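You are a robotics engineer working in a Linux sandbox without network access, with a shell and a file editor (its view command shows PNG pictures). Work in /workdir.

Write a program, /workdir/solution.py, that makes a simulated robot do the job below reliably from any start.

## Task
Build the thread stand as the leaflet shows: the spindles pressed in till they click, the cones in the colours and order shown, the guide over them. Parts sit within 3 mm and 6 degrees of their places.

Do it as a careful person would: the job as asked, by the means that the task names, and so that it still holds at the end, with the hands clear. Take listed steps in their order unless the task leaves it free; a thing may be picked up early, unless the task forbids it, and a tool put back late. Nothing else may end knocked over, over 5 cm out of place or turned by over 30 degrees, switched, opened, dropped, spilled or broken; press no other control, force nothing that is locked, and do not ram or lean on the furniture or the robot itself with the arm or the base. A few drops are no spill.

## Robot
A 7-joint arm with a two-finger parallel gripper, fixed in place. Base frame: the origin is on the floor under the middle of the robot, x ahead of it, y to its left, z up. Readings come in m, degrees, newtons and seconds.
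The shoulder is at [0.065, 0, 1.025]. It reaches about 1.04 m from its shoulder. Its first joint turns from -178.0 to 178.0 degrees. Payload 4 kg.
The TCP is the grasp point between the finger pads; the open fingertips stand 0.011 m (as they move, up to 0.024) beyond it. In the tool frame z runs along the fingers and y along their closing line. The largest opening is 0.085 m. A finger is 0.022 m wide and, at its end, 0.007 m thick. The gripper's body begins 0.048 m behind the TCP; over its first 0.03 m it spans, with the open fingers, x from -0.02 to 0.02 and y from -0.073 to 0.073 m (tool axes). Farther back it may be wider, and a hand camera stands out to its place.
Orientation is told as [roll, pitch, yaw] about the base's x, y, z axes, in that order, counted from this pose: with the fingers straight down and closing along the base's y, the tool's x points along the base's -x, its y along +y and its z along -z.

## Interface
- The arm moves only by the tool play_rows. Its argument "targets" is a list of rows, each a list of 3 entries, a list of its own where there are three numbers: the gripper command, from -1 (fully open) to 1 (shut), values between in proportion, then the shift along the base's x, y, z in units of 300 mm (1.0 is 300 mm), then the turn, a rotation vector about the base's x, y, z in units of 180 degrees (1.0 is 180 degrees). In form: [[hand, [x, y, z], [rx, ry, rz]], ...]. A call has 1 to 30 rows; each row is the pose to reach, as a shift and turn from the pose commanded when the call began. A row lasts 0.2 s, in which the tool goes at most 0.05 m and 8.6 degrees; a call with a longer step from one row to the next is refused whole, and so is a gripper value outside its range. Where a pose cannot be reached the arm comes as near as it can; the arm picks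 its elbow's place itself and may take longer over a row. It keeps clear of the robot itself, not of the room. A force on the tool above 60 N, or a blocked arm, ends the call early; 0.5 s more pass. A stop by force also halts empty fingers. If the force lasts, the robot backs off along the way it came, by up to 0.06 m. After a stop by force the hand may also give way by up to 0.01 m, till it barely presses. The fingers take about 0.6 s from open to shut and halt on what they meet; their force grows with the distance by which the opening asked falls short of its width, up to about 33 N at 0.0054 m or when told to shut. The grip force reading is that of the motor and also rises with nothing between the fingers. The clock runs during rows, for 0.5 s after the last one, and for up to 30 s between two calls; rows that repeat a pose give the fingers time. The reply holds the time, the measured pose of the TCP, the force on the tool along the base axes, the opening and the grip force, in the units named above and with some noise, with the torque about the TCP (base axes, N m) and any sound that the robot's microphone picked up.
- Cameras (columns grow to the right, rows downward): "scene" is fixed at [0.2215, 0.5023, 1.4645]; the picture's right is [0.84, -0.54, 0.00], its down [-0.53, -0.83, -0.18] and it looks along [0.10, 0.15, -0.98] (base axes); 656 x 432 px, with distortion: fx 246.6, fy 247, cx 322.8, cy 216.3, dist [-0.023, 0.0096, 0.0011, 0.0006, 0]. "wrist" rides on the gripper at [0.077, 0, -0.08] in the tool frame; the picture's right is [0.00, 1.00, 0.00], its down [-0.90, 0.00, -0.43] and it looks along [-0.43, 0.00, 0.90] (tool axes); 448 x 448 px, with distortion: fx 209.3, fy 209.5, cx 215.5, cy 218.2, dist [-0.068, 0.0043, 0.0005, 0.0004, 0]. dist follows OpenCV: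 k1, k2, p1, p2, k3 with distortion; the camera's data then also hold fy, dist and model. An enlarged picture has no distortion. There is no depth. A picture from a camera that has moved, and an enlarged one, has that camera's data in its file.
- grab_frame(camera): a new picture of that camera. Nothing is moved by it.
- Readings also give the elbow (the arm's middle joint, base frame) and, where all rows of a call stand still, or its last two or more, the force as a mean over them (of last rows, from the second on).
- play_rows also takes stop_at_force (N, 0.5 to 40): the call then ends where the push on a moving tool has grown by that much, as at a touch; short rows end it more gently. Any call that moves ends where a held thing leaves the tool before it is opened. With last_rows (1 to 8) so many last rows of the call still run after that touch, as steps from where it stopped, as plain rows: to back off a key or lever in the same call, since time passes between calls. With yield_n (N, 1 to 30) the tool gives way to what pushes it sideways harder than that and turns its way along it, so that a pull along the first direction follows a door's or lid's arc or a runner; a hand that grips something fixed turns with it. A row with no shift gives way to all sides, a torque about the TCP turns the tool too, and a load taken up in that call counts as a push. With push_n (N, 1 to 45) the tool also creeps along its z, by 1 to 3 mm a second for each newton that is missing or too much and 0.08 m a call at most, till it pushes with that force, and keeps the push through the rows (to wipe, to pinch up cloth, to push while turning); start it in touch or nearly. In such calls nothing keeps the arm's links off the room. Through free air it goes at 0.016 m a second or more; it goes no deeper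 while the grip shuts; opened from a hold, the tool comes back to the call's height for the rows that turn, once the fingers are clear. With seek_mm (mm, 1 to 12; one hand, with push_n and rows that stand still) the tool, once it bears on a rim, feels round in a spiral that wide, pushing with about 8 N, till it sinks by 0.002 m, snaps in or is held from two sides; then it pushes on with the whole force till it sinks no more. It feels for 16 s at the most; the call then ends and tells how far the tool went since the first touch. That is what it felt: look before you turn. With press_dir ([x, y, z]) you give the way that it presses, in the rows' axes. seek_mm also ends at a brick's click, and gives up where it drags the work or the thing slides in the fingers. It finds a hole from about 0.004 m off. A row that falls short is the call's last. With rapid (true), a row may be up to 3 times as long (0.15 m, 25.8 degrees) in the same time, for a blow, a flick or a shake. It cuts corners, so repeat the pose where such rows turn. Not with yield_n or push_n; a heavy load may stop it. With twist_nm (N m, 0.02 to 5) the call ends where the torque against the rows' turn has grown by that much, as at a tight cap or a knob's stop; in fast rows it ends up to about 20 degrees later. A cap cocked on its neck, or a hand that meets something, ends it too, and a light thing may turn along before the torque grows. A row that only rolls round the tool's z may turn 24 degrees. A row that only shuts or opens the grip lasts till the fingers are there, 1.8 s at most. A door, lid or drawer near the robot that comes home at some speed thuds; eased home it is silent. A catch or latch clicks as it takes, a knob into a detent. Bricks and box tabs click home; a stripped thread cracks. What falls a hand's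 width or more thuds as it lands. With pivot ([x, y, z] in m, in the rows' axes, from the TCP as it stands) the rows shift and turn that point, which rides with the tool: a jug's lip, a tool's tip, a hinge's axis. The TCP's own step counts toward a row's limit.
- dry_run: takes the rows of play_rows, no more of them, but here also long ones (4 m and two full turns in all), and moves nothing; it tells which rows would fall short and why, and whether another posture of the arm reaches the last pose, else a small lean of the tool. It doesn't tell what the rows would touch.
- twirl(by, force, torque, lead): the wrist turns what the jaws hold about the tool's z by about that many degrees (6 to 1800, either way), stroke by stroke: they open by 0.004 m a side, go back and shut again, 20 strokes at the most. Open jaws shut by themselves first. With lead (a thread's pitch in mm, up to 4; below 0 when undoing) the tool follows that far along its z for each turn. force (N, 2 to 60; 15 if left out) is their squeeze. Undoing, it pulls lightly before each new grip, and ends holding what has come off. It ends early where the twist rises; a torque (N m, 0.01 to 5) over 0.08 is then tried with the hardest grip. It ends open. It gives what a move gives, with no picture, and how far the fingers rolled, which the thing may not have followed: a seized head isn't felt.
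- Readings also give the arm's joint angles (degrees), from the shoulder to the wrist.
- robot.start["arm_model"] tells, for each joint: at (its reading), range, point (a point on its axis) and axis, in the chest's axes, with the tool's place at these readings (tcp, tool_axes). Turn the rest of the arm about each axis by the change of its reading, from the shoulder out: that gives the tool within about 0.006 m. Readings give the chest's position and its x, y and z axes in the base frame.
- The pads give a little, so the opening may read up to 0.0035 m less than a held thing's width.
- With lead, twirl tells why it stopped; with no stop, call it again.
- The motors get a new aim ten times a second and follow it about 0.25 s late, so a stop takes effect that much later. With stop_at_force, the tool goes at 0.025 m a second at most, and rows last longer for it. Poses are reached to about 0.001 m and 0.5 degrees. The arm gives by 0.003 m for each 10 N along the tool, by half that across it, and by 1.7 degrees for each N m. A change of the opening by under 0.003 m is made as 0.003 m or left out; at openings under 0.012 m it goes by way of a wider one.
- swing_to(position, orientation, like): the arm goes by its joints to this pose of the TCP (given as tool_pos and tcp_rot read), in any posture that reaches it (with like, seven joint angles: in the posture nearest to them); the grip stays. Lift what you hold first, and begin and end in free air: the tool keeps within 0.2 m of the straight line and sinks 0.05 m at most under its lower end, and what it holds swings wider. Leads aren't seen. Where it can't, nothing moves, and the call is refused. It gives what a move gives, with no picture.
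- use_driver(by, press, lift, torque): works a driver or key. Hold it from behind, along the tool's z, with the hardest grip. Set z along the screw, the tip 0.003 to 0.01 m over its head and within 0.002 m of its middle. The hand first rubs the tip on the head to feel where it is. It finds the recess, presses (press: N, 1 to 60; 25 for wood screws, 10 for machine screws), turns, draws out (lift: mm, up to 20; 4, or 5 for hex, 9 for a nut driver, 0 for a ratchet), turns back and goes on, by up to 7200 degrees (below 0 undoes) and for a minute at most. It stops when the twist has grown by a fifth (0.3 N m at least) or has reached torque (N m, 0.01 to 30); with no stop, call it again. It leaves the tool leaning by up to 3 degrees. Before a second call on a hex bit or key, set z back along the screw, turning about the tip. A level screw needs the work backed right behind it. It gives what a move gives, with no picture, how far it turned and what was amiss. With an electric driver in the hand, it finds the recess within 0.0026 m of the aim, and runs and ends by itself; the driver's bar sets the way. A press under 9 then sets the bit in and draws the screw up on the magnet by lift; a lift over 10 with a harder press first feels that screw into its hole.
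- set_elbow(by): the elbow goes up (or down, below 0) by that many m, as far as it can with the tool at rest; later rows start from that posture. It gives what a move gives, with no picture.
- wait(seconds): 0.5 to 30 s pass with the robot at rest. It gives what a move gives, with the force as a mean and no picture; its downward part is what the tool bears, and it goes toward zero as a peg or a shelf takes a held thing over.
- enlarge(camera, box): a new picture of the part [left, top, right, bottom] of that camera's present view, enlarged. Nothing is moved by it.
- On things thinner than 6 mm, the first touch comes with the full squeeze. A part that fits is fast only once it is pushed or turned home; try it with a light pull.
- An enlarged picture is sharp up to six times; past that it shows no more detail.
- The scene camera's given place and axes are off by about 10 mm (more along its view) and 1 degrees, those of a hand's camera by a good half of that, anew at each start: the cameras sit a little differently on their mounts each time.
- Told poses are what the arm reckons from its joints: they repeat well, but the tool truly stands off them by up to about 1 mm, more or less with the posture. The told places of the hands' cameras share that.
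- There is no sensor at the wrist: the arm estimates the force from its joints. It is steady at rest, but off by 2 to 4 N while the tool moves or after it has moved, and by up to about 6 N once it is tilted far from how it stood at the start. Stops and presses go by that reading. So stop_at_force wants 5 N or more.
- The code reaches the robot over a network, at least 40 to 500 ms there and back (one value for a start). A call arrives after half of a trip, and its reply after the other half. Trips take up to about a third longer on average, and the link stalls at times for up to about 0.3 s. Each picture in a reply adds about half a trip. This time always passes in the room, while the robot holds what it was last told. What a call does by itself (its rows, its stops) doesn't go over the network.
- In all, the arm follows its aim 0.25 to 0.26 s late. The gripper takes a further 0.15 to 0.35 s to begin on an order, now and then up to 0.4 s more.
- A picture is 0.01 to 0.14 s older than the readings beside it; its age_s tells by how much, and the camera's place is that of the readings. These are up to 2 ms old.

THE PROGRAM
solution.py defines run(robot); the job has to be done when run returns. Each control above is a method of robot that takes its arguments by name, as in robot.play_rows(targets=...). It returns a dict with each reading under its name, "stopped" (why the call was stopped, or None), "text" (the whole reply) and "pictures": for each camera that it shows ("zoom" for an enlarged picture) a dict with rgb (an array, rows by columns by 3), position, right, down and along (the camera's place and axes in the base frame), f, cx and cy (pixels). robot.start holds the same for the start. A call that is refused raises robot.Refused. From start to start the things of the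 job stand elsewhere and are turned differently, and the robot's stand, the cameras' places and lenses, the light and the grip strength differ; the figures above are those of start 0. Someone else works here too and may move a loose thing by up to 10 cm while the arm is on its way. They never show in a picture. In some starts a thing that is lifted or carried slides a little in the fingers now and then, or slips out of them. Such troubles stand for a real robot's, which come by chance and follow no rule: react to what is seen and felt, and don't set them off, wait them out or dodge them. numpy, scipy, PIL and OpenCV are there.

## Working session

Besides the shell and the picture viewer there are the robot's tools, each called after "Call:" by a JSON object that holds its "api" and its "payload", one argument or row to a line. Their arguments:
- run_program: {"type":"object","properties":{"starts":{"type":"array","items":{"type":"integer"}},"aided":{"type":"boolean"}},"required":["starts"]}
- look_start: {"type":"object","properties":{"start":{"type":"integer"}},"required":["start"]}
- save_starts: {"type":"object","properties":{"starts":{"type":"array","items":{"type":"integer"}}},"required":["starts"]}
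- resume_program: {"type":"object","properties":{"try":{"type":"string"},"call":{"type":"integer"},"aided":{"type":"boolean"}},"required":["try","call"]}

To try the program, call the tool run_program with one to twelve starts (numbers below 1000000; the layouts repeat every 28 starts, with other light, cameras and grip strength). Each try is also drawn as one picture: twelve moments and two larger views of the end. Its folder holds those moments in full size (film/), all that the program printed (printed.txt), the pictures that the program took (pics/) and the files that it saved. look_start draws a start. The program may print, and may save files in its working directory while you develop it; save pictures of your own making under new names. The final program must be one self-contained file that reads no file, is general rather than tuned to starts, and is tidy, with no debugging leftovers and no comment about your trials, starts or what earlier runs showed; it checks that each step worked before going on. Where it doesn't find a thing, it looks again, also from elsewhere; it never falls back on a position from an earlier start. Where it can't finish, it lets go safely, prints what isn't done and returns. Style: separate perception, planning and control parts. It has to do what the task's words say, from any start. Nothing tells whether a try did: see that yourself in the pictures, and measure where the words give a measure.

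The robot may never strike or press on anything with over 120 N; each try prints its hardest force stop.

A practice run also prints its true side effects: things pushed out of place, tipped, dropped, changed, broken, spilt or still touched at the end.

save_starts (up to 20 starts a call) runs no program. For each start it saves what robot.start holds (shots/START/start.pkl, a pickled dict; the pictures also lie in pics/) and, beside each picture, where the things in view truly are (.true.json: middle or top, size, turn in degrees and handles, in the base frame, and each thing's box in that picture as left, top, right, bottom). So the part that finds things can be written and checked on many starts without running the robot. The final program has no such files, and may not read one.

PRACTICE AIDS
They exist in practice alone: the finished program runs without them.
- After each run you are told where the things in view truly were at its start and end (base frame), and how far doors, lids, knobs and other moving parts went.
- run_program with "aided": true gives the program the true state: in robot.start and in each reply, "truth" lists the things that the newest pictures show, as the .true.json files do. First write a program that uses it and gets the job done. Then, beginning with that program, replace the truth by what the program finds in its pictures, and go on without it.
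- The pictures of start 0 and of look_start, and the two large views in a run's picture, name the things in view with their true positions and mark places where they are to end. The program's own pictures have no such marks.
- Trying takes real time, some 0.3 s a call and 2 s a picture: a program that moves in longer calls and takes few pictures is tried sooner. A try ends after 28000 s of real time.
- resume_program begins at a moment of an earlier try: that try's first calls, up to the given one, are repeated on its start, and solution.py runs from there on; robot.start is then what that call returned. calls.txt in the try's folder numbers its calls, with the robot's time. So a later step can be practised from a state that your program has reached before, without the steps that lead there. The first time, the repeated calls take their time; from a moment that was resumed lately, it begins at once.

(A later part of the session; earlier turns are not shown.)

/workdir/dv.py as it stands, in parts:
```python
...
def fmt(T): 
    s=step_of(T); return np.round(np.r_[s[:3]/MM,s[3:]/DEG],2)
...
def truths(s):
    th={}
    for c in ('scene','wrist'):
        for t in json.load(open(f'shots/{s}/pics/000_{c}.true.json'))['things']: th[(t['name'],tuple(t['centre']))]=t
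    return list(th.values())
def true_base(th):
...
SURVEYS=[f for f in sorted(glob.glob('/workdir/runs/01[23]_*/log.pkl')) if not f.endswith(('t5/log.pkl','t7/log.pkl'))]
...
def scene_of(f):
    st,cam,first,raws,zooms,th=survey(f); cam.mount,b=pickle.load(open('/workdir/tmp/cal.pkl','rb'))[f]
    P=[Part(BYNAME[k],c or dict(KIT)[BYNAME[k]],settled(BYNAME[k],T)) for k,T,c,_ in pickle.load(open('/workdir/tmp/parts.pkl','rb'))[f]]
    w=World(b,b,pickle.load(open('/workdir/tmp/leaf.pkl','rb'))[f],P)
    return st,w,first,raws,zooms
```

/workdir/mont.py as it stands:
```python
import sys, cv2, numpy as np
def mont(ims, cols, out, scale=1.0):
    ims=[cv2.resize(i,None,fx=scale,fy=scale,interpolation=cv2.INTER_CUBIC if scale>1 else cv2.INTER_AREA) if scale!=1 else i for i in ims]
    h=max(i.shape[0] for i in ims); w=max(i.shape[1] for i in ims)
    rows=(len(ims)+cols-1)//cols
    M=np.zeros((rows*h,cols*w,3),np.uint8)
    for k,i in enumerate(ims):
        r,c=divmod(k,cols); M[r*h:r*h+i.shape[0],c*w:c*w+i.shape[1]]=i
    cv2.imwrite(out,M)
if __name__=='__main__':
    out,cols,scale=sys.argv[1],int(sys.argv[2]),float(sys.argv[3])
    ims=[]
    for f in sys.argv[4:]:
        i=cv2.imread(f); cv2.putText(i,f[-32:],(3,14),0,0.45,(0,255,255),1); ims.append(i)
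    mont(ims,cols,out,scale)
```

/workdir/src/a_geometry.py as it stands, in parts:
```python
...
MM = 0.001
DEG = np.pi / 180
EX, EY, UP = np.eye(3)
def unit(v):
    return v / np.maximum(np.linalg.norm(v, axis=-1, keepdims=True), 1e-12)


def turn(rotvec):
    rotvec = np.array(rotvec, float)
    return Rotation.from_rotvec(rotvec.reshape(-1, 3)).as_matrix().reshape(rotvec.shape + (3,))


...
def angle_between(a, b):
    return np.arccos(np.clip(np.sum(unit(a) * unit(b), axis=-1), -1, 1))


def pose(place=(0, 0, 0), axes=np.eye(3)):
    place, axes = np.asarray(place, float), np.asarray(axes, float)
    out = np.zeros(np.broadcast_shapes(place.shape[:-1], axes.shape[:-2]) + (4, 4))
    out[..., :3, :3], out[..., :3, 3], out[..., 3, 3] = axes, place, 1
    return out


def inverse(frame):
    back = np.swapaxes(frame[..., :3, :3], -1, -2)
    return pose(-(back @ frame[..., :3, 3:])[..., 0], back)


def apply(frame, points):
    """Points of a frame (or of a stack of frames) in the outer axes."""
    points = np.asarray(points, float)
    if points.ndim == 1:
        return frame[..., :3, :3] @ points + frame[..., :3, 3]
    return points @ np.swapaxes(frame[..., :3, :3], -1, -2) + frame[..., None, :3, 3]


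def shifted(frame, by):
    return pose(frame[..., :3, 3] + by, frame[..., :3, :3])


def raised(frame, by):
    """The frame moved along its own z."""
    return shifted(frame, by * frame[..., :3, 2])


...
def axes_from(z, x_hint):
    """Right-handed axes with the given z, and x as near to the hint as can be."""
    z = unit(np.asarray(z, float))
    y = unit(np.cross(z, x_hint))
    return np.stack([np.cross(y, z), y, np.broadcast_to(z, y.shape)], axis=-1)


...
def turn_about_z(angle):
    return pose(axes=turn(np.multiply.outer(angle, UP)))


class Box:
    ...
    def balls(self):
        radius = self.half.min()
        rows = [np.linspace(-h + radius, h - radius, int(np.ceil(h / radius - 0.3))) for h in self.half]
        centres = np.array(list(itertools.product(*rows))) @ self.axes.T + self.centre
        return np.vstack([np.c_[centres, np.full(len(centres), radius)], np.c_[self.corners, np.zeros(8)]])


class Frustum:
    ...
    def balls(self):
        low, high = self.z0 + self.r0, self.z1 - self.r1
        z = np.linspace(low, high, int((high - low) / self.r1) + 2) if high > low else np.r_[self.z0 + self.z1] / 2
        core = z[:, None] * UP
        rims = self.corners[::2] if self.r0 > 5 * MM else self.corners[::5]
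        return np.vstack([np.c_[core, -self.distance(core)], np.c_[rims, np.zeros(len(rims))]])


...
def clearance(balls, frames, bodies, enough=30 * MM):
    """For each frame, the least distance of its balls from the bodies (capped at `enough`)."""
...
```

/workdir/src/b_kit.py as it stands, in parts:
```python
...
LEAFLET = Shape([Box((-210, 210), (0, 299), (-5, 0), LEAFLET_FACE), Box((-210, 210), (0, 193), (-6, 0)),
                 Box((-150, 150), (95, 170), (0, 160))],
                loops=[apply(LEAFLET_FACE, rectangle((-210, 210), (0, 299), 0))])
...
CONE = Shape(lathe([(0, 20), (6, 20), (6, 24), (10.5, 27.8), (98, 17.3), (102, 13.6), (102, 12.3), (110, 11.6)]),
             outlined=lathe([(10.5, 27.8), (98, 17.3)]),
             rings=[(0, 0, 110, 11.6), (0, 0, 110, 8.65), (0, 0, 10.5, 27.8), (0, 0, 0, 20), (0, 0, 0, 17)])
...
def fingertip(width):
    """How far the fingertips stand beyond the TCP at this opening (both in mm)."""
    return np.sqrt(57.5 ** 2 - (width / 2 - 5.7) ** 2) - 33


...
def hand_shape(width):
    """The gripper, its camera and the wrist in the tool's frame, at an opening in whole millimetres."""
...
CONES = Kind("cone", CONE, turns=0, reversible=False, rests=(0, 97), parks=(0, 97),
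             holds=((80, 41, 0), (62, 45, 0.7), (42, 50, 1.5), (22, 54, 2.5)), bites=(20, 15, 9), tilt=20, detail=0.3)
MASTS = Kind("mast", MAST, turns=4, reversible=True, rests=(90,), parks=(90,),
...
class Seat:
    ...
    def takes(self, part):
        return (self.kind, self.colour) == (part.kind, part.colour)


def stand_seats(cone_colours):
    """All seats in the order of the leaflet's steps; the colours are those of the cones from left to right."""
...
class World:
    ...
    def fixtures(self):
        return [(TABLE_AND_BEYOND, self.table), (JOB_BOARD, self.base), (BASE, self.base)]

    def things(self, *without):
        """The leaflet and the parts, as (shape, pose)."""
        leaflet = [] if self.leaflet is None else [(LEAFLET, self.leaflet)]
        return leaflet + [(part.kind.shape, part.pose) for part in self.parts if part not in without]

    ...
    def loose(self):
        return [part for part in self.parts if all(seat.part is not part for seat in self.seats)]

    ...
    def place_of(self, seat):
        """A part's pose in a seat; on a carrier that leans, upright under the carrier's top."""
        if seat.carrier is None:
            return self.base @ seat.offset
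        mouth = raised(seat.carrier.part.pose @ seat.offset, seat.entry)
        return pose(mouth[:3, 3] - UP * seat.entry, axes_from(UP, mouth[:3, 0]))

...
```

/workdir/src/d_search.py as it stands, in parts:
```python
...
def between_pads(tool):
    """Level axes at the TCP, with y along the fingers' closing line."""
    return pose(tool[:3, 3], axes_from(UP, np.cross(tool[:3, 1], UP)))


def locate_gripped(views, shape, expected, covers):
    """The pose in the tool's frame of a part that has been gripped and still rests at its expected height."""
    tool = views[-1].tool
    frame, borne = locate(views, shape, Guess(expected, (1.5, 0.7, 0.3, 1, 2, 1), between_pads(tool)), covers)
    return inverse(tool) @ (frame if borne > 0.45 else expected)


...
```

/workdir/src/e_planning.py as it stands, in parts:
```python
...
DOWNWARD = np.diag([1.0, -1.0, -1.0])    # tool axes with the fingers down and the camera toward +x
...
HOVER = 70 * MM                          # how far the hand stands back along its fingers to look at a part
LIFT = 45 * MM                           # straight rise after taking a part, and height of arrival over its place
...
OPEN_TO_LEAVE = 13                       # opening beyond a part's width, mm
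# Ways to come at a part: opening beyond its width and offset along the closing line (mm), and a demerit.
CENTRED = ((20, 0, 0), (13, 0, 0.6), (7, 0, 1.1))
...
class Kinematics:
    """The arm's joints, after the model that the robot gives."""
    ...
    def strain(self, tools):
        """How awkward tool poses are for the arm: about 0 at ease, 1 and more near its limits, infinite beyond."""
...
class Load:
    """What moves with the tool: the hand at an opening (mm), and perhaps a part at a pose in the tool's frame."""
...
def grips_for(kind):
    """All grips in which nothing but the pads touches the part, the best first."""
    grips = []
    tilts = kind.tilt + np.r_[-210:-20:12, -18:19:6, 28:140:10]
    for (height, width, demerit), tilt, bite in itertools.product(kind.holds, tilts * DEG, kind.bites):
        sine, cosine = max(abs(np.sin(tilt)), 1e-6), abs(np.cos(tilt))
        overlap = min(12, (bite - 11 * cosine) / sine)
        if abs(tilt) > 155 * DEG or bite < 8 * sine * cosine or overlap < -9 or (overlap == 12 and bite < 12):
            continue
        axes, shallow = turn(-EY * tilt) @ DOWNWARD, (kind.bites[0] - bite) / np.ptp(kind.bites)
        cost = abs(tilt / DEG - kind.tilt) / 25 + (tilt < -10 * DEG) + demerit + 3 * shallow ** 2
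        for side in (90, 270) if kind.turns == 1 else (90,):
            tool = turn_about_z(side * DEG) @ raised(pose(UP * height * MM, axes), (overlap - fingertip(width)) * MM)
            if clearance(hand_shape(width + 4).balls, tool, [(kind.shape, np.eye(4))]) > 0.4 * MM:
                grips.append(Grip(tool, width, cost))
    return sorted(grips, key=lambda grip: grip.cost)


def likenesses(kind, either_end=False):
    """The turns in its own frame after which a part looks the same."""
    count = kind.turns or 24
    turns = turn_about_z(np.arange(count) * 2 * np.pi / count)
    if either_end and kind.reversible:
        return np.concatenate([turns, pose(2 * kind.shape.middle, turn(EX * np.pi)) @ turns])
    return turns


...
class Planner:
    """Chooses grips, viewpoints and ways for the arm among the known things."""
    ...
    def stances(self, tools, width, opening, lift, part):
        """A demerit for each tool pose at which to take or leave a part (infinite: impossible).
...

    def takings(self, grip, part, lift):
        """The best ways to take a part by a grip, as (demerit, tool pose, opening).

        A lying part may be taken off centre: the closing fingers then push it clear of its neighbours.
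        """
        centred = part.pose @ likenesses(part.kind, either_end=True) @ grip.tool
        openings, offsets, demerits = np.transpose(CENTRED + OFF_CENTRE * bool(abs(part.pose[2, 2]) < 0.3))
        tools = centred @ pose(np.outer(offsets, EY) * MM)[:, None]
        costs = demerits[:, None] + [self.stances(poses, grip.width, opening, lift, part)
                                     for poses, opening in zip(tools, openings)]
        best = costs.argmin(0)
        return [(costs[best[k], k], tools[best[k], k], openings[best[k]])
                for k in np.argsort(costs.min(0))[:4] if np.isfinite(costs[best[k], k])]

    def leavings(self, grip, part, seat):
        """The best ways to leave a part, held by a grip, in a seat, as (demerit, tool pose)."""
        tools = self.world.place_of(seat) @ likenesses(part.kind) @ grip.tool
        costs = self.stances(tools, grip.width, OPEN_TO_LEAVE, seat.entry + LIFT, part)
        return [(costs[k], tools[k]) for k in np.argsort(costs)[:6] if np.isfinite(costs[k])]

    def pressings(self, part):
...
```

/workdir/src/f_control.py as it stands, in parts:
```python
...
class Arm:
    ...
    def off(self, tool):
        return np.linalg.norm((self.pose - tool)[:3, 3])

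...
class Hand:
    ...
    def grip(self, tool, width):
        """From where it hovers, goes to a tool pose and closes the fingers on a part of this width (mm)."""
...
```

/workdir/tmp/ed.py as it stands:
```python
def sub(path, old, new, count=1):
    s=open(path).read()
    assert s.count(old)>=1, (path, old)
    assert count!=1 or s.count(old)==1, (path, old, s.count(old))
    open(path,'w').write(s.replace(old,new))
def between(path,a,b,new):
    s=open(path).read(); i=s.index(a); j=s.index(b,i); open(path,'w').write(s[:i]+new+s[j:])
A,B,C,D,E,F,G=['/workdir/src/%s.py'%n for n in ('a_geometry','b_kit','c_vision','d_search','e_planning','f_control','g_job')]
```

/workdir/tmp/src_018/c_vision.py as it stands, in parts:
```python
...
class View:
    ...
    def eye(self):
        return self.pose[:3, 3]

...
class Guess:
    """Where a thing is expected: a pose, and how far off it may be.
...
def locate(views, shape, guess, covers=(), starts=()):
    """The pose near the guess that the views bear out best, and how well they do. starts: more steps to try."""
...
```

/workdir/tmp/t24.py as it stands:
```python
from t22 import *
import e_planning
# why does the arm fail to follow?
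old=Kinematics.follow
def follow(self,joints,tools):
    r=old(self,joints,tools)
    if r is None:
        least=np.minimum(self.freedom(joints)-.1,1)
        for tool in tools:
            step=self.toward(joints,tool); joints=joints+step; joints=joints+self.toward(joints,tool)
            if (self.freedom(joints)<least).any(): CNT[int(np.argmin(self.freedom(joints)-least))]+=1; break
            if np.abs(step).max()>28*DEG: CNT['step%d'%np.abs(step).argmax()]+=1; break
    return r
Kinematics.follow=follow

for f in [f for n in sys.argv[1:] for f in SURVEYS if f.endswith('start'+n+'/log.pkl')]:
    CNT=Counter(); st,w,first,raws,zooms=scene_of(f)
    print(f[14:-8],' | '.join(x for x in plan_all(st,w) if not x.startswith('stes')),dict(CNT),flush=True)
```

View /workdir/runs/018_start0/film/07_410s.png

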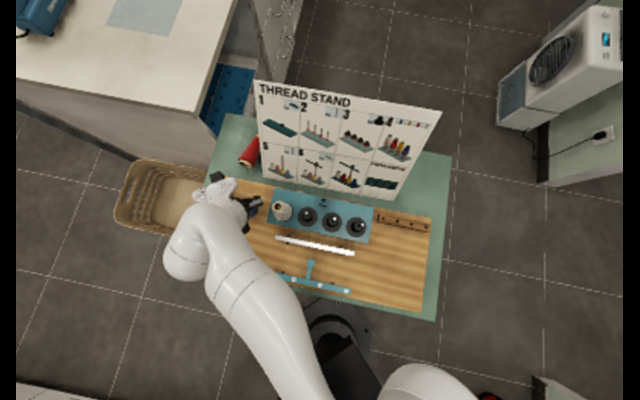

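```bash
cd /workdir && cat dv.py | head -50; cut -c1-200 runs/018_start0/notes.txt | grep -n "red\|SETBACK\|heard \['thud" | head -40
```

```text
import sys,pickle,cv2,time,json,numpy as np
from d_search import *
from mont import mont
np.set_printoptions(suppress=True,linewidth=170,precision=2)
def mkview(p,cam,tool,hand):
    v=View(p,cam); v.tool=tool; v.covers=[(hand,tool)]; return v
def S(x): return nudge(np.r_[np.array(x[:3])*MM,np.array(x[3:6])*DEG])
def fmt(T): 
    s=step_of(T); return np.round(np.r_[s[:3]/MM,s[3:]/DEG],2)
def overlay(v,items,scale=1.5,covers=(),hand=False):
    im=cv2.resize((255*(v.rgb[...,::-1]/255.)**0.7).astype(np.uint8),None,fx=scale,fy=scale,interpolation=cv2.INTER_CUBIC)
    px=lambda u:tuple(int(x) for x in np.round(((u+.5)*scale-.5)*16))
    for sh,T in items:
        o=Outline(v,sh,T,[c for c in covers if c[1] is not T])
        if len(o.local):
            for u,s in zip(o.pixels,o.support()): cv2.circle(im,px(u),18,(0,255,0) if s>0.4 else (0,0,255),-1,cv2.LINE_AA,4)
    if hand:
        for sh,T in v.covers:
            for p in sh.pieces:
                if isinstance(p,Box):
                    for a,b in p.lines(None):
                        P=apply(T,a+(b-a)*np.linspace(0,1,8)[:,None])
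                        if apply(inverse(v.pose),P)[:,2].min()>0.005: cv2.polylines(im,[np.array([px(u) for u in v.project(P)],np.int32)],False,(255,255,0),1,cv2.LINE_AA,4)
    return im
def oldviews(run,idx,cam):
    L=pickle.load(open(f'runs/{run}/log.pkl','rb'))
    return [mkview(L[i]['pic'],cam,pose(L[i]['p'],L[i]['R']),hand_shape(round(L[i]['width']*1e3))) for i in idx]
KINDS={'spindle':SPINDLES,'cone holder':HOLDERS,'mast':MASTS,'thread guide':GUIDES}
def kind_of(t):
    return CONES if 'thread cone' in t['name'] else KINDS.get(t['name'])
def true_pose(t,lean=None):
    """upright or lying (approximate)"""
    k=kind_of(t); R=turn(UP*t['yaw']*DEG)
    if t['tilt']>=45: R=R@turn(EX*-t['tilt']*DEG)
    return pose(np.array(t['centre'])-R@k.shape.middle,R)
STARTS=list(range(29))+[34,37,55,56,62]
def truths(s):
    th={}
    for c in ('scene','wrist'):
        for t in json.load(open(f'shots/{s}/pics/000_{c}.true.json'))['things']: th[(t['name'],tuple(t['centre']))]=t
    return list(th.values())
def true_base(th):
    for t in th:
        R=turn(UP*t['yaw']*DEG)
        if 'stand base' in t['name']: return pose([*t['centre'][:2],.75],R)
    for t in th:
        R=turn(UP*t['yaw']*DEG)
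        if 'board' in t['name']: return pose([*t['centre'][:2],.75],R)@pose([0,.078,0])
    sp=[t for t in th if t['name']=='spindle']; R=turn(UP*sp[0]['yaw']*DEG)
    return pose([*np.mean([t['centre'] for t in sp],0)[:2],.75],R)@pose([-.2495,-.027,0])
5:  13 survey base [287.8 571.2 750.0 -0.0 0.0 -45.0] mount [1.2 2.7 -7.3 -0.2 0.6 0.0] order ['white', 'red', 'yellow', 'blue'] stes[314.8 27.3 0.2 0.0 0.0 -0.0] stes[185.2 26.9 0.2 0.0 0.0 0.0] stes[2
65:  94 insert SETBACK the steel spindle didn't find its way in
66:  94 deliver SETBACK the steel spindle didn't find its way in
168: 226 plan SETBACK there is no way to take the cone
170: 230 search whim[-119.5 -91.8 15.5 69.5 69.7 69.1] teag[0.4 -141.9 6.8 -0.1 0.2 -0.0] grec[-295.2 -17.8 0.6 -0.0 0.2 41.6] redc[-261.0 109.8 20.8 9.1 135.6 110.7] missing []
171: 230 plan red cone c29.6 o25 take[-264.9 121.0 33.7 -114.8 -87.3 -24.1] leave[-195.9 -161.6 40.4 -8.9 -137.8 17.3] PARK
176: 237   stopped stopped in row 30: the held thing left the tool; the commanded pose is now the measured one
177: 237 deliver SETBACK the part slipped out of the fingers
210: 287 inspect SETBACK the red cone isn't in its seat
212: 291 search grec[-295.4 -17.2 -0.4 -0.0 0.2 41.5] redc[-173.3 -130.4 26.8 76.4 -70.3 -62.7] missing []
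213: 291 plan red cone c7.3 o20 take[-252.2 -137.0 28.3 7.5 -178.3 0.2] leave[263.1 -107.0 29.9 -126.8 -126.7 -0.8] PARK
223: 304 plan red cone c6.2 o20 take[263.2 -102.3 27.6 116.8 118.1 -19.6] leave[-203.9 -48.2 82.2 -65.7 -85.4 -52.9] PARK
233: 316 plan red cone c3.6 o20 take[-205.9 -40.3 90.9 -99.5 -129.3 -17.3] leave[-205.6 -41.7 89.9 -99.3 -129.4 -17.3] PARK
243: 328 plan red cone c3.6 o20 take[-205.9 -41.6 92.2 -99.0 -129.6 -17.2] leave[-205.6 -41.7 89.9 -99.3 -129.5 -17.3] PARK
253: 340 plan red cone c3.6 o20 take[-206.0 -41.8 91.7 -99.4 -129.4 -17.3] leave[-205.6 -41.7 89.9 -99.3 -129.5 -17.2] PARK
263: 352 plan red cone c3.6 o20 take[-205.0 -41.1 91.8 -99.5 -129.3 -17.3] leave[-205.6 -41.7 89.9 -99.3 -129.5 -17.3] PARK
273: 364 plan red cone c3.6 o20 take[-205.3 -42.4 92.1 -99.6 -129.3 -17.3] leave[-205.6 -41.6 89.9 -99.3 -129.5 -17.2] PARK
283: 376 plan red cone c3.6 o20 take[-204.6 -42.3 91.4 -99.3 -129.6 -17.2] leave[-205.4 -41.6 90.0 -99.3 -129.5 -17.2] PARK
293: 388 plan red cone c3.6 o20 take[-205.3 -41.5 92.1 -99.4 -129.5 -17.3] leave[-204.8 -41.5 90.1 -99.3 -129.6 -17.2] PARK
303: 400 plan red cone c3.8 o20 take[-204.1 -42.3 91.0 -99.2 -129.7 -17.2] leave[-202.2 -138.8 90.4 -80.9 -140.5 -14.0] PARK
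313: 412 plan red cone c4.1 o20 take[-198.6 -135.5 90.9 -61.6 -148.9 -10.6] leave[-196.6 -157.0 91.4 -61.5 -149.0 -10.6] PARK
```

```bash
cd /workdir && cat > tmp/x1.py <<'EOF'
import sys; sys.path.append('tmp')
from t22 import *
def setup(n):
    f=[f for f in SURVEYS if f.endswith('start%s/log.pkl'%n)][-1]
    st,w,first,raws,zooms=scene_of(f)
    K=Kinematics(st); P=Planner(K,w); w.seats=stand_seats(['white','red','yellow','blue'])
    for s in w.seats[:12]:
        if s.colour=='red': continue
        p=[p for p in w.loose() if s.takes(p)][0]; p.pose=w.place_of(s); s.part=p
    red=[p for p in w.parts if p.colour=='red'][0]
    return w,K,P,red
def describe(w,K,P,red,T,wd,op):
    backed=np.stack([raised(T,-b) for b in np.linspace(0,HOVER,4)])
    B=Load(wd+op).balls; cl=lambda b:clearance(B,backed,b,30*MM).min()/MM
    return 'fix %.1f leaf %.1f things %.1f strain %.1f lean %.0f'%(cl(w.fixtures()),cl([(LEAFLET,w.leaflet)]),cl(w.things(red)[1:]),max(K.strain(p) for p in(T,backed[-1],shifted(T,UP*LIFT))),angle_between(-UP,T[:3,2])/DEG)
if __name__=='__main__':
  for n in sys.argv[1:]:
    w,K,P,red=setup(n); t0=time.time()
    print('layout',n,'red',fmt(inverse(w.base)@red.pose)[:3],'axis',(inverse(w.base)@red.pose)[:3,2].round(2),'leaflet',fmt(inverse(w.base)@w.leaflet),'green',[fmt(inverse(w.base)@p.pose)[:3] for p in w.parts if p.colour=='green'])
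    out=[]
    for g in grips_for(CONES):
        for c,T,op in P.takings(g,red,LIFT): out.append((c+g.cost,c,g,T,op))
    out.sort(key=lambda e:e[0]); print(len(grips_for(CONES)),len(out),'%.0fs'%(time.time()-t0))
    for tot,c,g,T,op in out[:6]:
        tip=apply(g.tool,UP*fingertip(g.width)*MM)
        print('  %.1f grip %.1f w%d tilt %.0f tip %s o%d closing_z %.2f'%(tot,g.cost,g.width,angle_between(g.tool[:3,2],-UP)/DEG,(tip/MM).round(0),op,T[2,1]),describe(w,K,P,red,T,g.width,op))
EOF
./py tmp/x1.py 0 6 9 27
```

```text
layout 0 red [-262.5   103.28   17.6 ] axis [ 0.14  0.98 -0.15] leaflet [ 7.27 86.78 -4.51  0.13 -0.    0.72] green [array([-295.72,  -17.92,   -0.51])]
285 1 3s
  18.1 grip 10.2 w54 tilt 138 tip [ 0.  1. 23.] o25 closing_z -0.49 fix 3.5 leaf 2.7 things 4.4 strain 0.3 lean 47
layout 6 red [-289.64   96.3    16.54] axis [-0.02  1.   -0.09] leaflet [ 3.04 83.05 -4.51 -0.04 -0.02  1.68] green [array([-294.63,  -19.72,    0.56])]
285 5 2s
  10.0 grip 5.8 w50 tilt 128 tip [ 0.  9. 49.] o25 closing_z -0.26 fix 3.2 leaf 5.3 things 10.5 strain 1.4 lean 36
  10.2 grip 6.4 w50 tilt 128 tip [ 0.  8. 48.] o25 closing_z -0.26 fix 4.5 leaf 5.8 things 10.7 strain 1.3 lean 36
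  11.6 grip 8.8 w50 tilt 128 tip [ 0.  2. 44.] o25 closing_z -0.26 fix 10.7 leaf 7.9 things 10.3 strain 1.2 lean 36
  13.3 grip 7.7 w41 tilt 138 tip [ 0.  1. 81.] o25 closing_z -0.26 fix 6.9 leaf 5.1 things 9.6 strain 1.1 lean 45
  15.8 grip 8.4 w45 tilt 138 tip [ 0.  1. 63.] o13 closing_z -0.26 fix 5.4 leaf 4.7 things 2.6 strain 0.6 lean 45
layout 9 red [-276.82   97.34   17.37] axis [-0.1   0.99 -0.11] leaflet [12.52 85.51 -4.35 -0.04  0.01  3.95] green [array([-295.08,  -17.94,   -0.35])]
285 19 2s
  7.0 grip 4.7 w41 tilt 138 tip [ 0.  8. 89.] o25 closing_z 0.00 fix 6.0 leaf 16.8 things 10.8 strain 1.2 lean 42
  7.4 grip 5.8 w50 tilt 128 tip [ 0.  9. 49.] o20 closing_z 0.00 fix 10.7 leaf 8.9 things 13.5 strain 1.3 lean 32
  7.5 grip 5.3 w41 tilt 138 tip [ 0.  7. 88.] o25 closing_z 0.00 fix 7.3 leaf 16.7 things 10.8 strain 1.1 lean 42
  8.0 grip 6.4 w50 tilt 128 tip [ 0.  8. 48.] o20 closing_z 0.00 fix 12.1 leaf 8.8 things 13.5 strain 1.3 lean 32
  8.5 grip 5.4 w45 tilt 138 tip [ 0.  8. 71.] o20 closing_z 0.00 fix 7.3 leaf 9.1 things 3.9 strain 0.6 lean 42
  8.8 grip 6.0 w45 tilt 138 tip [ 0.  7. 70.] o20 closing_z 0.00 fix 8.7 leaf 9.0 things 4.3 strain 0.6 lean 42
layout 27 red [-266.38   87.4    17.69] axis [ 0.05  0.99 -0.11] leaflet [ 7.77 86.99 -2.71 -0.02  0.08  0.31] green [array([-294.99,  -18.1 ,   -0.21])]
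285 13 3s
  10.0 grip 6.4 w54 tilt 118 tip [ 0. 11. 28.] o25 closing_z -0.26 fix 7.0 leaf 5.6 things 16.0 strain 0.4 lean 26
  10.1 grip 4.7 w41 tilt 138 tip [ 0.  8. 89.] o25 closing_z 0.00 fix 6.5 leaf 3.3 things 5.1 strain 0.9 lean 42
  10.2 grip 5.3 w41 tilt 138 tip [ 0.  7. 88.] o25 closing_z 0.00 fix 7.8 leaf 3.5 things 4.3 strain 0.9 lean 42
  11.2 grip 9.4 w54 tilt 118 tip [ 0.  4. 24.] o25 closing_z -0.26 fix 13.9 leaf 9.7 things 15.7 strain 0.4 lean 26
  11.7 grip 7.7 w41 tilt 138 tip [ 0.  1. 81.] o25 closing_z 0.00 fix 14.5 leaf 3.9 things 4.9 strain 0.8 lean 42
  11.8 grip 8.8 w50 tilt 128 tip [ 0.  2. 44.] o20 closing_z 0.00 fix 18.9 leaf 5.6 things 7.7 strain 0.8 lean 32
```

```bash
cd /workdir && cat > tmp/x2.py <<'EOF'
import sys; sys.path.append('tmp')
from x1 import *
rng=np.random.default_rng(0)
for n in sys.argv[1:]:
    w,K,P,red=setup(n)
    if n=='0': red.pose=shifted(red.pose,np.zeros(3))
    F=pose(red.pose[:3,3],axes_from(red.pose[:3,2],-UP))   # x up
    for h,wd in((22,54),(32,52),(42,50),(52,47),(62,45),(80,41)):
      for sk in (0,7,15):
        best=None
        for FLIP in(0,1):
          def ev(X):
            tilt,roll,skew=X[:,:3].T*DEG; off=X[:,3]
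            ov=np.minimum(12,(15-11*np.abs(np.cos(tilt)))/np.sin(tilt))
            G=raised(pose(UP*h*MM,turn(-EY*tilt[:,None])@DOWNWARD),((ov-fingertip(wd))*MM)[:,None])
            T=F@turn_about_z(roll)@G@turn_about_z(np.pi*FLIP)
            c=apply(F,UP*h*MM); T=pose(c)@turn_about_z(skew)@pose(-c)@T
            T=shifted(T,unit(T[:,:3,1]*(1,1,0))*off[:,None]*MM)
            backed=np.stack([raised(T,-b) for b in np.linspace(0,HOVER,4)],1)
            strain=np.max([K.strain(p) for p in(T,backed[:,-1],shifted(T,UP*LIFT))],0)
            B=Load(wd+OP).balls
            cl=lambda b:clearance(B,backed,b,15*MM).min(1)/MM
            out=np.c_[cl(w.fixtures()),cl([(LEAFLET,w.leaflet)]),cl(w.things(red)[1:]),cl([(CONE,red.pose)]),strain]
            return np.min(out[:,:4]+(2,0,0,4),1)-np.where(np.isfinite(strain),1*strain,99)-0.05*np.abs(roll/DEG),out
          for OP in(13,25):
            X=np.c_[rng.uniform(105,152,200),rng.uniform(-40,40,200),rng.uniform(-sk,sk,200),rng.uniform(-1,1,200)*(OP/2-4)]
            for it,sg in enumerate((5,2.5,1)):
                s,o=ev(X); b=np.argsort(-s)[:5]; Xb=X[b]; X=np.vstack([Xb,np.repeat(Xb,14,0)+rng.normal(size=(70,4))*sg]); X[:,2]=np.clip(X[:,2],-sk,sk)
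            s,o=ev(X); k=s.argmax()
            if best is None or s[k]>best[0]: best=(s[k],FLIP,OP,X[k].round(0),o[k].round(1))
        print(n,'h',h,'sk',sk,'%.1f flip %d op %d'%best[:3],'tilt,roll,skew,off',best[3],'fix,leaf,things,cone,strain',best[4],flush=True)
EOF
timeout 550 ./py tmp/x2.py 0
```

```text
0 h 22 sk 0 1.5 flip 0 op 25 tilt,roll,skew,off [132.   9.   0.  -8.] fix,leaf,things,cone,strain [8.3 3.2 3.3 2.2 1.3]
0 h 22 sk 7 3.2 flip 0 op 25 tilt,roll,skew,off [128.  14.  -7. -10.] fix,leaf,things,cone,strain [5.1 6.1 6.8 1.4 1.5]
0 h 22 sk 15 3.0 flip 0 op 25 tilt,roll,skew,off [127.  16. -13.  -4.] fix,leaf,things,cone,strain [3.4 5.9 7.8 4.6 1.6]
0 h 32 sk 0 -1.2 flip 0 op 25 tilt,roll,skew,off [134.   9.   0. -11.] fix,leaf,things,cone,strain [ 6.7  0.6  2.7 -0.   1.4]
0 h 32 sk 7 -0.6 flip 0 op 13 tilt,roll,skew,off [134.  13.  -7.  -4.] fix,leaf,things,cone,strain [ 2.   1.3  2.4 -0.7  1.3]
0 h 32 sk 15 0.4 flip 0 op 25 tilt,roll,skew,off [131.  16. -13.  -3.] fix,leaf,things,cone,strain [1.3 2.7 5.4 3.2 1.5]
0 h 42 sk 0 -2.8 flip 0 op 13 tilt,roll,skew,off [137.   9.   0. -10.] fix,leaf,things,cone,strain [ 2.5 -1.1  2.1 -4.7  1.2]
0 h 42 sk 7 -3.1 flip 0 op 13 tilt,roll,skew,off [136.  10.  -1. -10.] fix,leaf,things,cone,strain [ 2.4 -1.3  5.1 -4.7  1.3]
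0 h 42 sk 15 -1.7 flip 0 op 13 tilt,roll,skew,off [146.   3.  10. -11.] fix,leaf,things,cone,strain [ 6.  -0.9 -1.1 -4.1  0.5]
0 h 52 sk 0 -2.7 flip 0 op 13 tilt,roll,skew,off [141.   7.   0. -10.] fix,leaf,things,cone,strain [ 2.6 -0.8 -0.7 -4.9  1.5]
0 h 52 sk 7 -3.6 flip 0 op 25 tilt,roll,skew,off [140.  15.  -1. -17.] fix,leaf,things,cone,strain [-1.6 -1.9 -0.5 -5.9  1. ]
0 h 52 sk 15 -4.2 flip 0 op 13 tilt,roll,skew,off [136.  17. -10.  -6.] fix,leaf,things,cone,strain [-3.  -1.9  7.2 -5.8  1.5]
0 h 62 sk 0 -3.5 flip 0 op 25 tilt,roll,skew,off [142.   9.   0. -15.] fix,leaf,things,cone,strain [ 0.6 -1.6  0.5 -5.6  1.5]
0 h 62 sk 7 -5.4 flip 0 op 13 tilt,roll,skew,off [146.  -2.   6.  -6.] fix,leaf,things,cone,strain [ 3.4 -4.  -3.6 -0.6  1.3]
0 h 62 sk 15 -2.4 flip 0 op 13 tilt,roll,skew,off [143.  -3.  10. -12.] fix,leaf,things,cone,strain [ 3.2 -0.8  1.7 -4.9  1.3]
0 h 80 sk 0 -6.0 flip 0 op 25 tilt,roll,skew,off [148.  11.   0.   0.] fix,leaf,things,cone,strain [-3.9 -4.5 -2.2 -8.2  1. ]
0 h 80 sk 7 -5.5 flip 0 op 25 tilt,roll,skew,off [144.  10.   4. -20.] fix,leaf,things,cone,strain [-2.6 -3.6  6.1 -7.5  1.4]
0 h 80 sk 15 -6.2 flip 0 op 25 tilt,roll,skew,off [148.   0.   5.   3.] fix,leaf,things,cone,strain [ 3.4 -4.9  1.  -9.   1.2]
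```

```bash
cd /workdir && cat > tmp/e3.py <<'EOF'
from ed import *
between(E,'# Ways to come at a part','POLE =','''# Ways to come at a part: opening beyond its width, level offset to the side (mm), skew (degrees), and a demerit.
CENTRED = [(20, 0, 0, 0), (13, 0, 0, 0.6), (7, 0, 0, 1.1)]
OFF_CENTRE = [(25, offset, 0, 1.0) for offset in (8, -8)]
ASKEW = [(opening, offset, skew, 1.8) for opening, offset in ((13, 0), (25, 8), (25, -8)) for skew in (7, -7)]
''')
sub(E,'''def likenesses(kind, either_end=False):
    """The turns in its own frame after which a part looks the same."""
    count = kind.turns or 24
''','''def likenesses(kind, either_end=False, steps=24):
    """The turns in its own frame after which a part looks the same; so many steps if it is round."""
    count = kind.turns or steps
''')
between(E,'    def takings(self','    def leavings','''    def takings(self, grip, part, lift):
        """The best ways to take a part by a grip, as (demerit, tool pose, opening).

        A lying part may be taken off centre: the closing fingers then push it clear of its neighbours.
        """
        lying = bool(abs(part.pose[2, 2]) < 0.3)
        centred = part.pose @ likenesses(part.kind, either_end=True, steps=48 if lying else 24) @ grip.tool
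        centred = centred[(np.abs(centred[:, 2, 1]) < 0.55) & np.isfinite(self.arm.strain(centred))]
        if not len(centred):
            return []
        openings, offsets, skews, demerits = np.transpose(CENTRED + (OFF_CENTRE + ASKEW * (part.kind is CONES)) * lying)
        pads, aside = between_pads(centred), pose(np.outer(offsets, EY) * MM) @ turn_about_z(skews * DEG)
        tools = pads @ aside[:, None] @ inverse(pads) @ centred
        costs = demerits[:, None] + [self.stances(poses, grip.width, opening, lift, part)
                                     for poses, opening in zip(tools, openings)]
        best = costs.argmin(0)
        return [(costs[best[k], k], tools[best[k], k], openings[best[k]])
                for k in np.argsort(costs.min(0))[:4] if np.isfinite(costs[best[k], k])]

''')
sub(D,"return pose(tool[:3, 3], axes_from(UP, np.cross(tool[:3, 1], UP)))","return pose(tool[..., :3, 3], axes_from(UP, np.cross(tool[..., :3, 1], UP)))")
sub(D,'''    tool = views[-1].tool
    frame, borne = locate(views, shape, Guess(expected, (1.5, 0.7, 0.3, 1, 2, 1), between_pads(tool)), covers)
''','''    tool, skew = views[-1].tool, 5 if shape is CONE else 1      # the pads don't square up a tapered part
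    frame, borne = locate(views, shape, Guess(expected, (1.5, 0.7, 0.3, 1, 2, skew), between_pads(tool)), covers)
''')
EOF
cd tmp && python3 e3.py; cd .. && cat >> tmp/x1.py <<'EOF'
      
EOF
sed -i "s/describe(w,K,P,red,T,g.width,op))/describe(w,K,P,red,T,g.width,op),'self %.1f'%(clearance(Load(g.width+op).balls,np.stack([raised(T,-b) for b in np.linspace(0,HOVER,8)]),[(CONE,red.pose)]).min()\/MM))/" tmp/x1.py; ./py tmp/x1.py 0 6 9 27
```

```text
layout 0 red [-262.5   103.28   17.6 ] axis [ 0.14  0.98 -0.15] leaflet [ 7.27 86.78 -4.51  0.13 -0.    0.72] green [array([-295.72,  -17.92,   -0.51])]
285 4 2s
  16.2 grip 10.2 w54 tilt 138 tip [ 0.  1. 23.] o7 closing_z -0.38 fix 3.8 leaf 3.2 things 4.4 strain 0.1 lean 44 self 2.2
  16.7 grip 10.2 w54 tilt 138 tip [ 0.  1. 23.] o13 closing_z -0.13 fix 13.5 leaf 3.0 things 5.2 strain 0.3 lean 40 self 3.7
  22.5 grip 10.2 w54 tilt 138 tip [ 0.  1. 23.] o25 closing_z -0.26 fix 9.8 leaf 2.0 things 4.8 strain 0.2 lean 41 self 3.0
  29.8 grip 10.6 w54 tilt 148 tip [-0. -0. 21.] o13 closing_z -0.38 fix 3.4 leaf 1.2 things 2.4 strain 0.1 lean 52 self 4.1
layout 6 red [-289.64   96.3    16.54] axis [-0.02  1.   -0.09] leaflet [ 3.04 83.05 -4.51 -0.04 -0.02  1.68] green [array([-294.63,  -19.72,    0.56])]
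285 14 2s
  11.5 grip 5.4 w45 tilt 138 tip [ 0.  8. 71.] o25 closing_z -0.13 fix 3.5 leaf 7.7 things 3.7 strain 1.0 lean 44 self 0.3
  12.0 grip 8.8 w50 tilt 128 tip [ 0.  2. 44.] o25 closing_z -0.26 fix 8.3 leaf 6.7 things 9.8 strain 1.2 lean 36 self 3.8
  12.0 grip 6.0 w45 tilt 138 tip [ 0.  7. 70.] o25 closing_z -0.13 fix 4.8 leaf 7.7 things 3.0 strain 1.0 lean 44 self 2.1
  12.2 grip 7.7 w41 tilt 138 tip [ 0.  1. 81.] o20 closing_z -0.13 fix 9.0 leaf 4.6 things 7.8 strain 1.5 lean 44 self 5.4
  12.7 grip 8.8 w50 tilt 128 tip [ 0.  2. 44.] o25 closing_z -0.38 fix 2.9 leaf 6.1 things 6.4 strain 0.7 lean 39 self 2.3
  13.2 grip 7.7 w41 tilt 138 tip [ 0.  1. 81.] o25 closing_z -0.26 fix 4.6 leaf 11.4 things 4.1 strain 1.5 lean 45 self 1.5
layout 9 red [-276.82   97.34   17.37] axis [-0.1   0.99 -0.11] leaflet [12.52 85.51 -4.35 -0.04  0.01  3.95] green [array([-295.08,  -17.94,   -0.35])]
285 51 3s
  7.0 grip 4.7 w41 tilt 138 tip [ 0.  8. 89.] o25 closing_z 0.00 fix 6.0 leaf 15.8 things 11.0 strain 1.1 lean 42 self 1.6
  7.4 grip 5.8 w50 tilt 128 tip [ 0.  9. 49.] o20 closing_z 0.00 fix 10.7 leaf 8.9 things 13.5 strain 1.3 lean 32 self 9.1
  7.5 grip 5.3 w41 tilt 138 tip [ 0.  7. 88.] o25 closing_z 0.00 fix 7.3 leaf 15.7 things 11.0 strain 1.1 lean 42 self 2.7
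  8.0 grip 5.4 w45 tilt 138 tip [ 0.  8. 71.] o25 closing_z 0.00 fix 8.4 leaf 9.7 things 9.3 strain 0.4 lean 42 self 0.8
  8.0 grip 6.4 w50 tilt 128 tip [ 0.  8. 48.] o20 closing_z 0.00 fix 12.1 leaf 8.8 things 13.5 strain 1.3 lean 32 self 9.1
  8.5 grip 6.0 w45 tilt 138 tip [ 0.  7. 70.] o25 closing_z 0.00 fix 9.7 leaf 9.8 things 9.8 strain 0.4 lean 42 self 2.3
layout 27 red [-266.38   87.4    17.69] axis [ 0.05  0.99 -0.11] leaflet [ 7.77 86.99 -2.71 -0.02  0.08  0.31] green [array([-294.99,  -18.1 ,   -0.21])]
285 45 4s
  8.9 grip 6.4 w54 tilt 118 tip [ 0. 11. 28.] o25 closing_z -0.13 fix 10.5 leaf 8.8 things 12.6 strain 1.0 lean 23 self 2.2
  9.1 grip 6.4 w54 tilt 118 tip [ 0. 11. 28.] o25 closing_z -0.26 fix 4.7 leaf 10.6 things 12.1 strain 0.5 lean 26 self 2.4
  9.7 grip 4.7 w41 tilt 138 tip [ 0.  8. 89.] o25 closing_z 0.00 fix 6.5 leaf 7.6 things 5.2 strain 1.5 lean 42 self -0.4
  10.4 grip 5.3 w41 tilt 138 tip [ 0.  7. 88.] o25 closing_z 0.00 fix 7.8 leaf 7.7 things 5.0 strain 1.5 lean 42 self 0.3
  10.5 grip 5.8 w50 tilt 128 tip [ 0.  9. 49.] o25 closing_z -0.13 fix 6.7 leaf 4.8 things 4.9 strain 0.8 lean 33 self 1.3
  10.8 grip 9.4 w54 tilt 118 tip [ 0.  4. 24.] o20 closing_z -0.13 fix 16.3 leaf 8.2 things 15.7 strain 0.8 lean 23 self 6.6
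```

```bash
cd /workdir && cat > tmp/e4.py <<'EOF'
from ed import *
sub(E,"np.r_[-210:-20:12, -18:19:6, 28:140:10]","np.r_[-210:-20:12, -18:19:6, 28:99:10, 102:135:4]")
sub(E,"OFF_CENTRE = [(25, offset, 0, 1.0) for offset in (8, -8)]","OFF_CENTRE = [(25, offset, 0, 1.0) for offset in (9, -9)]")
sub(E,"for opening, offset in ((13, 0), (25, 8), (25, -8))","for opening, offset in ((13, 0), (25, 9), (25, -9))")
EOF
cd tmp && python3 e4.py; cd ..; ./py tmp/x1.py 0 6 ; cat > tmp/x3.py <<'EOF'
from dv import *
for s in (0,28,56,6,34,62,9,37,27,55):
    th=truths(s); b=true_base(th)
    print(s,[(t['name'][:12],(apply(inverse(b),t['centre'])/MM).round(0).tolist(),t['yaw'],t['tilt']) for t in th if 'red' in t['name'] or 'leaf' in t['name'] or 'green' in t['name']])
EOF
./py tmp/x3.py
```

```text
layout 0 red [-262.5   103.28   17.6 ] axis [ 0.14  0.98 -0.15] leaflet [ 7.27 86.78 -4.51  0.13 -0.    0.72] green [array([-295.72,  -17.92,   -0.51])]
323 10 3s
  15.5 grip 10.1 w54 tilt 134 tip [ 0.  1. 23.] o7 closing_z -0.26 fix 8.2 leaf 4.0 things 4.7 strain 0.4 lean 38 self 2.1
  16.2 grip 10.2 w54 tilt 138 tip [ 0.  1. 23.] o7 closing_z -0.38 fix 3.8 leaf 3.2 things 4.4 strain 0.1 lean 44 self 2.2
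  16.7 grip 10.2 w54 tilt 138 tip [ 0.  1. 23.] o13 closing_z -0.13 fix 13.5 leaf 3.0 things 5.2 strain 0.3 lean 40 self 3.7
  17.9 grip 10.1 w54 tilt 134 tip [ 0.  1. 23.] o25 closing_z -0.13 fix 16.0 leaf 5.2 things 3.0 strain 0.7 lean 36 self 1.9
  18.2 grip 10.2 w54 tilt 138 tip [ 0.  1. 23.] o25 closing_z -0.26 fix 9.8 leaf 2.9 things 4.1 strain 0.2 lean 41 self 2.2
  18.3 grip 10.1 w54 tilt 134 tip [ 0.  1. 23.] o25 closing_z -0.38 fix 4.5 leaf 2.6 things 4.2 strain 0.2 lean 40 self 1.8
layout 6 red [-289.64   96.3    16.54] axis [-0.02  1.   -0.09] leaflet [ 3.04 83.05 -4.51 -0.04 -0.02  1.68] green [array([-294.63,  -19.72,    0.56])]
323 44 3s
  10.2 grip 6.5 w50 tilt 130 tip [ 0.  8. 49.] o25 closing_z -0.13 fix 7.5 leaf 8.9 things 8.3 strain 1.5 lean 36 self 4.0
  10.8 grip 8.3 w45 tilt 134 tip [ 0.  1. 63.] o20 closing_z -0.13 fix 10.8 leaf 7.0 things 8.5 strain 1.5 lean 40 self 8.5
  11.1 grip 6.1 w50 tilt 134 tip [ 0.  9. 50.] o13 closing_z -0.13 fix 3.9 leaf 6.4 things 4.4 strain 0.8 lean 40 self 2.8
  11.5 grip 6.7 w50 tilt 134 tip [ 0.  7. 49.] o13 closing_z -0.13 fix 5.2 leaf 6.3 things 4.2 strain 0.8 lean 40 self 3.3
  11.6 grip 8.3 w45 tilt 134 tip [ 0.  1. 63.] o25 closing_z -0.26 fix 6.3 leaf 6.6 things 8.5 strain 1.0 lean 41 self 2.6
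  11.6 grip 8.9 w50 tilt 130 tip [ 0.  2. 44.] o7 closing_z -0.26 fix 6.7 leaf 8.1 things 8.9 strain 0.8 lean 38 self 2.8
0 [('red thread c', [-255.0, 158.0, 11.0], -59.0, 97), ('green thread', [-296.0, -19.0, 55.0], -45.0, 0)]
28 [('red thread c', [-254.0, 158.0, 11.0], -59.0, 97)]
56 [('red thread c', [-254.0, 158.0, 11.0], -59.0, 97)]
6 [('red thread c', [-291.0, 151.0, 11.0], -44.0, 97)]
34 [('red thread c', [-291.0, 152.0, 11.0], -44.0, 97), ('green thread', [-295.0, -18.0, 55.0], -45.0, 0)]
62 [('red thread c', [-291.0, 150.0, 11.0], -44.0, 97)]
9 [('red thread c', [-282.0, 152.0, 11.0], 120.0, 97)]
37 [('red thread c', [-282.0, 152.0, 11.0], 120.0, 97)]
27 [('red thread c', [-263.0, 143.0, 11.0], -68.0, 97)]
55 [('red thread c', [-263.0, 143.0, 11.0], -68.0, 97)]
```

```bash
cd /workdir && cat > tmp/x4.py <<'EOF'
import sys; sys.path.append('tmp')
from x1 import *
w,K,P,red=setup('0')
for g in grips_for(CONES):
    tilt=angle_between(g.tool[:3,2],-UP)/DEG
    if g.width==54 and 115<tilt<145 and g.tool[1,2]<0 or g.width==54 and 115<tilt<145 and g.cost<10.5:
        tip=apply(g.tool,UP*fingertip(g.width)*MM)
        centred = red.pose @ likenesses(CONES, True, 48) @ g.tool
        ok=(np.abs(centred[:, 2, 1]) < 0.55)&(centred[:,2,2]<0)
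        print('%.1f tilt %.0f tip %s'%(g.cost,tilt,(tip/MM).round(0)),K.strain(centred[ok]).round(1),K.strain(shifted(centred[ok],UP*LIFT)).round(1),[round(t[0],1) for t in P.takings(g,red,LIFT)])
EOF
./py tmp/x4.py
```

```text
6.4 tilt 118 tip [ 0. 11. 28.] [inf inf inf inf inf inf inf 0.8 0.3] [inf inf inf inf inf inf inf 0.9 0.3] []
9.0 tilt 118 tip [ -0. -11.  28.] [inf inf inf 1.5 1.  inf inf inf inf] [inf inf inf 1.6 1.  inf inf inf inf] []
9.4 tilt 118 tip [ 0.  4. 24.] [inf inf inf inf inf inf 1.5 0.7 0.2] [inf inf inf inf inf inf inf 0.8 0.3] []
10.1 tilt 134 tip [ 0.  1. 23.] [inf inf inf inf inf 0.9 0.4 0.1 0.5] [inf inf inf inf inf 1.  0.4 0.1 0.4] [np.float64(5.5), np.float64(7.8), np.float64(8.2)]
10.2 tilt 138 tip [ 0.  1. 23.] [inf inf inf inf 1.4 0.7 0.2 0.1 0.4] [inf inf inf inf 1.4 0.7 0.3 0.1 0.3] [np.float64(5.9), np.float64(6.4), np.float64(8.0)]
10.4 tilt 142 tip [ 0.  0. 22.] [inf inf inf inf 1.1 0.5 0.2 0.1 0.2] [inf inf inf inf 1.1 0.5 0.2 0.1 0.2] [np.float64(15.7), np.float64(16.6), np.float64(22.1)]
12.0 tilt 118 tip [-0. -4. 24.] [inf inf 2.3 1.4 0.9 inf inf inf inf] [inf inf inf 1.5 0.9 inf inf inf inf] []
13.0 tilt 142 tip [-0. -0. 22.] [1.9 1.3 0.9 0.7 0.8 inf inf inf inf] [1.9 1.3 0.9 0.7 0.7 inf inf inf inf] []
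```

```bash
cd /workdir && cat > tmp/x5.py <<'EOF'
from g_job import *
for h,width in((22,54),(42,50)):
  for t in (108,118,122,126,130,134,138):
    row=[]
    for bite in (20,15,9):
        tilt=t*DEG; sine,cosine=abs(np.sin(tilt)),abs(np.cos(tilt)); overlap=min(12,(bite-11*cosine)/sine)
        tool=turn_about_z(90*DEG)@raised(pose(UP*h*MM,turn(-EY*tilt)@DOWNWARD),(overlap-fingertip(width))*MM)
        H=hand_shape(width+4); d=[clearance(p.balls(),tool,[(CONE,np.eye(4))])/MM for p in H.pieces]
        row.append('%5.1f (%d) ov%.0f'%(min(d),np.argmin(d),overlap))
    print(h,t,row)
print(len(H.pieces))
EOF
./py tmp/x5.py
```

```text
22 108 ['  0.9 (14) ov12', '  0.9 (14) ov12', '  1.0 (14) ov6']
22 118 ['  0.4 (14) ov12', '  0.4 (8) ov11', '  0.4 (14) ov4']
22 122 ['  0.3 (8) ov12', '  0.2 (8) ov11', '  0.3 (8) ov4']
22 126 ['  0.2 (14) ov12', '  0.2 (14) ov11', '  0.2 (14) ov3']
22 130 ['  0.2 (8) ov12', '  0.1 (8) ov10', '  0.2 (8) ov3']
22 134 ['  0.2 (8) ov12', '  0.2 (8) ov10', '  0.6 (8) ov2']
22 138 ['  0.2 (8) ov12', '  0.3 (8) ov10', '  1.0 (14) ov1']
42 108 ['  2.2 (8) ov12', '  2.2 (8) ov12', '  2.1 (14) ov6']
42 118 ['  1.9 (8) ov12', '  2.0 (8) ov11', '  1.9 (8) ov4']
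42 122 ['  1.8 (8) ov12', '  1.9 (8) ov11', '  1.8 (8) ov4']
42 126 ['  1.8 (8) ov12', '  1.7 (8) ov11', '  1.7 (8) ov3']
42 130 ['  1.7 (12) ov12', '  1.7 (8) ov10', '  1.7 (8) ov3']
42 134 ['  1.6 (12) ov12', '  1.6 (8) ov10', '  1.6 (8) ov2']
42 138 ['  1.3 (14) ov12', '  1.4 (8) ov10', '  1.5 (8) ov1']
20
```

```bash
cd /workdir && sed -i 's/(22, 54, 2.5))/(22, 55, 2.5))/' src/b_kit.py && ./py tmp/x1.py 0 && timeout 560 ./py tmp/t24.py 0 27
```

```text
layout 0 red [-262.5   103.28   17.6 ] axis [ 0.14  0.98 -0.15] leaflet [ 7.27 86.78 -4.51  0.13 -0.    0.72] green [array([-295.72,  -17.92,   -0.51])]
356 19 4s
  14.3 grip 9.9 w55 tilt 130 tip [ 0.  2. 24.] o25 closing_z -0.38 fix 4.7 leaf 5.5 things 5.4 strain 0.4 lean 37 self 2.7
  14.6 grip 9.9 w55 tilt 130 tip [ 0.  2. 24.] o25 closing_z -0.13 fix 16.3 leaf 7.1 things 6.2 strain 1.6 lean 32 self 1.7
  14.8 grip 7.5 w55 tilt 130 tip [ 0.  8. 29.] o25 closing_z -0.26 fix 3.9 leaf 5.9 things 3.5 strain 1.2 lean 34 self 1.8
  15.2 grip 7.4 w55 tilt 126 tip [ 0.  9. 28.] o25 closing_z -0.26 fix 4.3 leaf 4.6 things 11.2 strain 1.5 lean 31 self 1.9
  15.3 grip 9.9 w55 tilt 130 tip [ 0.  2. 24.] o13 closing_z -0.26 fix 8.7 leaf 4.3 things 6.9 strain 0.9 lean 34 self 4.3
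  15.7 grip 10.1 w55 tilt 134 tip [ 0.  1. 23.] o7 closing_z -0.26 fix 8.1 leaf 3.6 things 4.6 strain 0.4 lean 38 self 2.5
012_start0 blac c0.5 34/34 4s | blac c1.0 34/34HUB 3s | blac c1.2 44/34 2s | blac c1.5 34/34 1s | whic c0.0 20/20 2s | bluc c0.1 20/20 2s | yelc c0.1 20/20 1s | redc(PARK) c17.0 37/33 o25 76s | redc c2.7 39/58 n2 4s | whim c4.6 26/64 o25 3s | teag c2.4 20/20 1s {7: 39, 'step0': 8}
013_start27 blac c0.5 34/34 4s | blac c1.0 28/28 3s | blac c1.5 34/34 n2HUB 3s | blac c1.7 34/34 1s | whic c0.0 20/20 3s | bluc c0.1 20/20 3s | yelc c0.2 20/20 2s | redc(PARK) c11.7 26/21 o25 n2 118s | redc c2.2 49/48 2s | team(PARK) c4.6 1/1 36s | whim c4.3 26/64 o25 3s | teag c3.6 35/14 n1 1s {7: 25, 'step0': 4, 3: 10, 'step6': 4, 5: 10}
```

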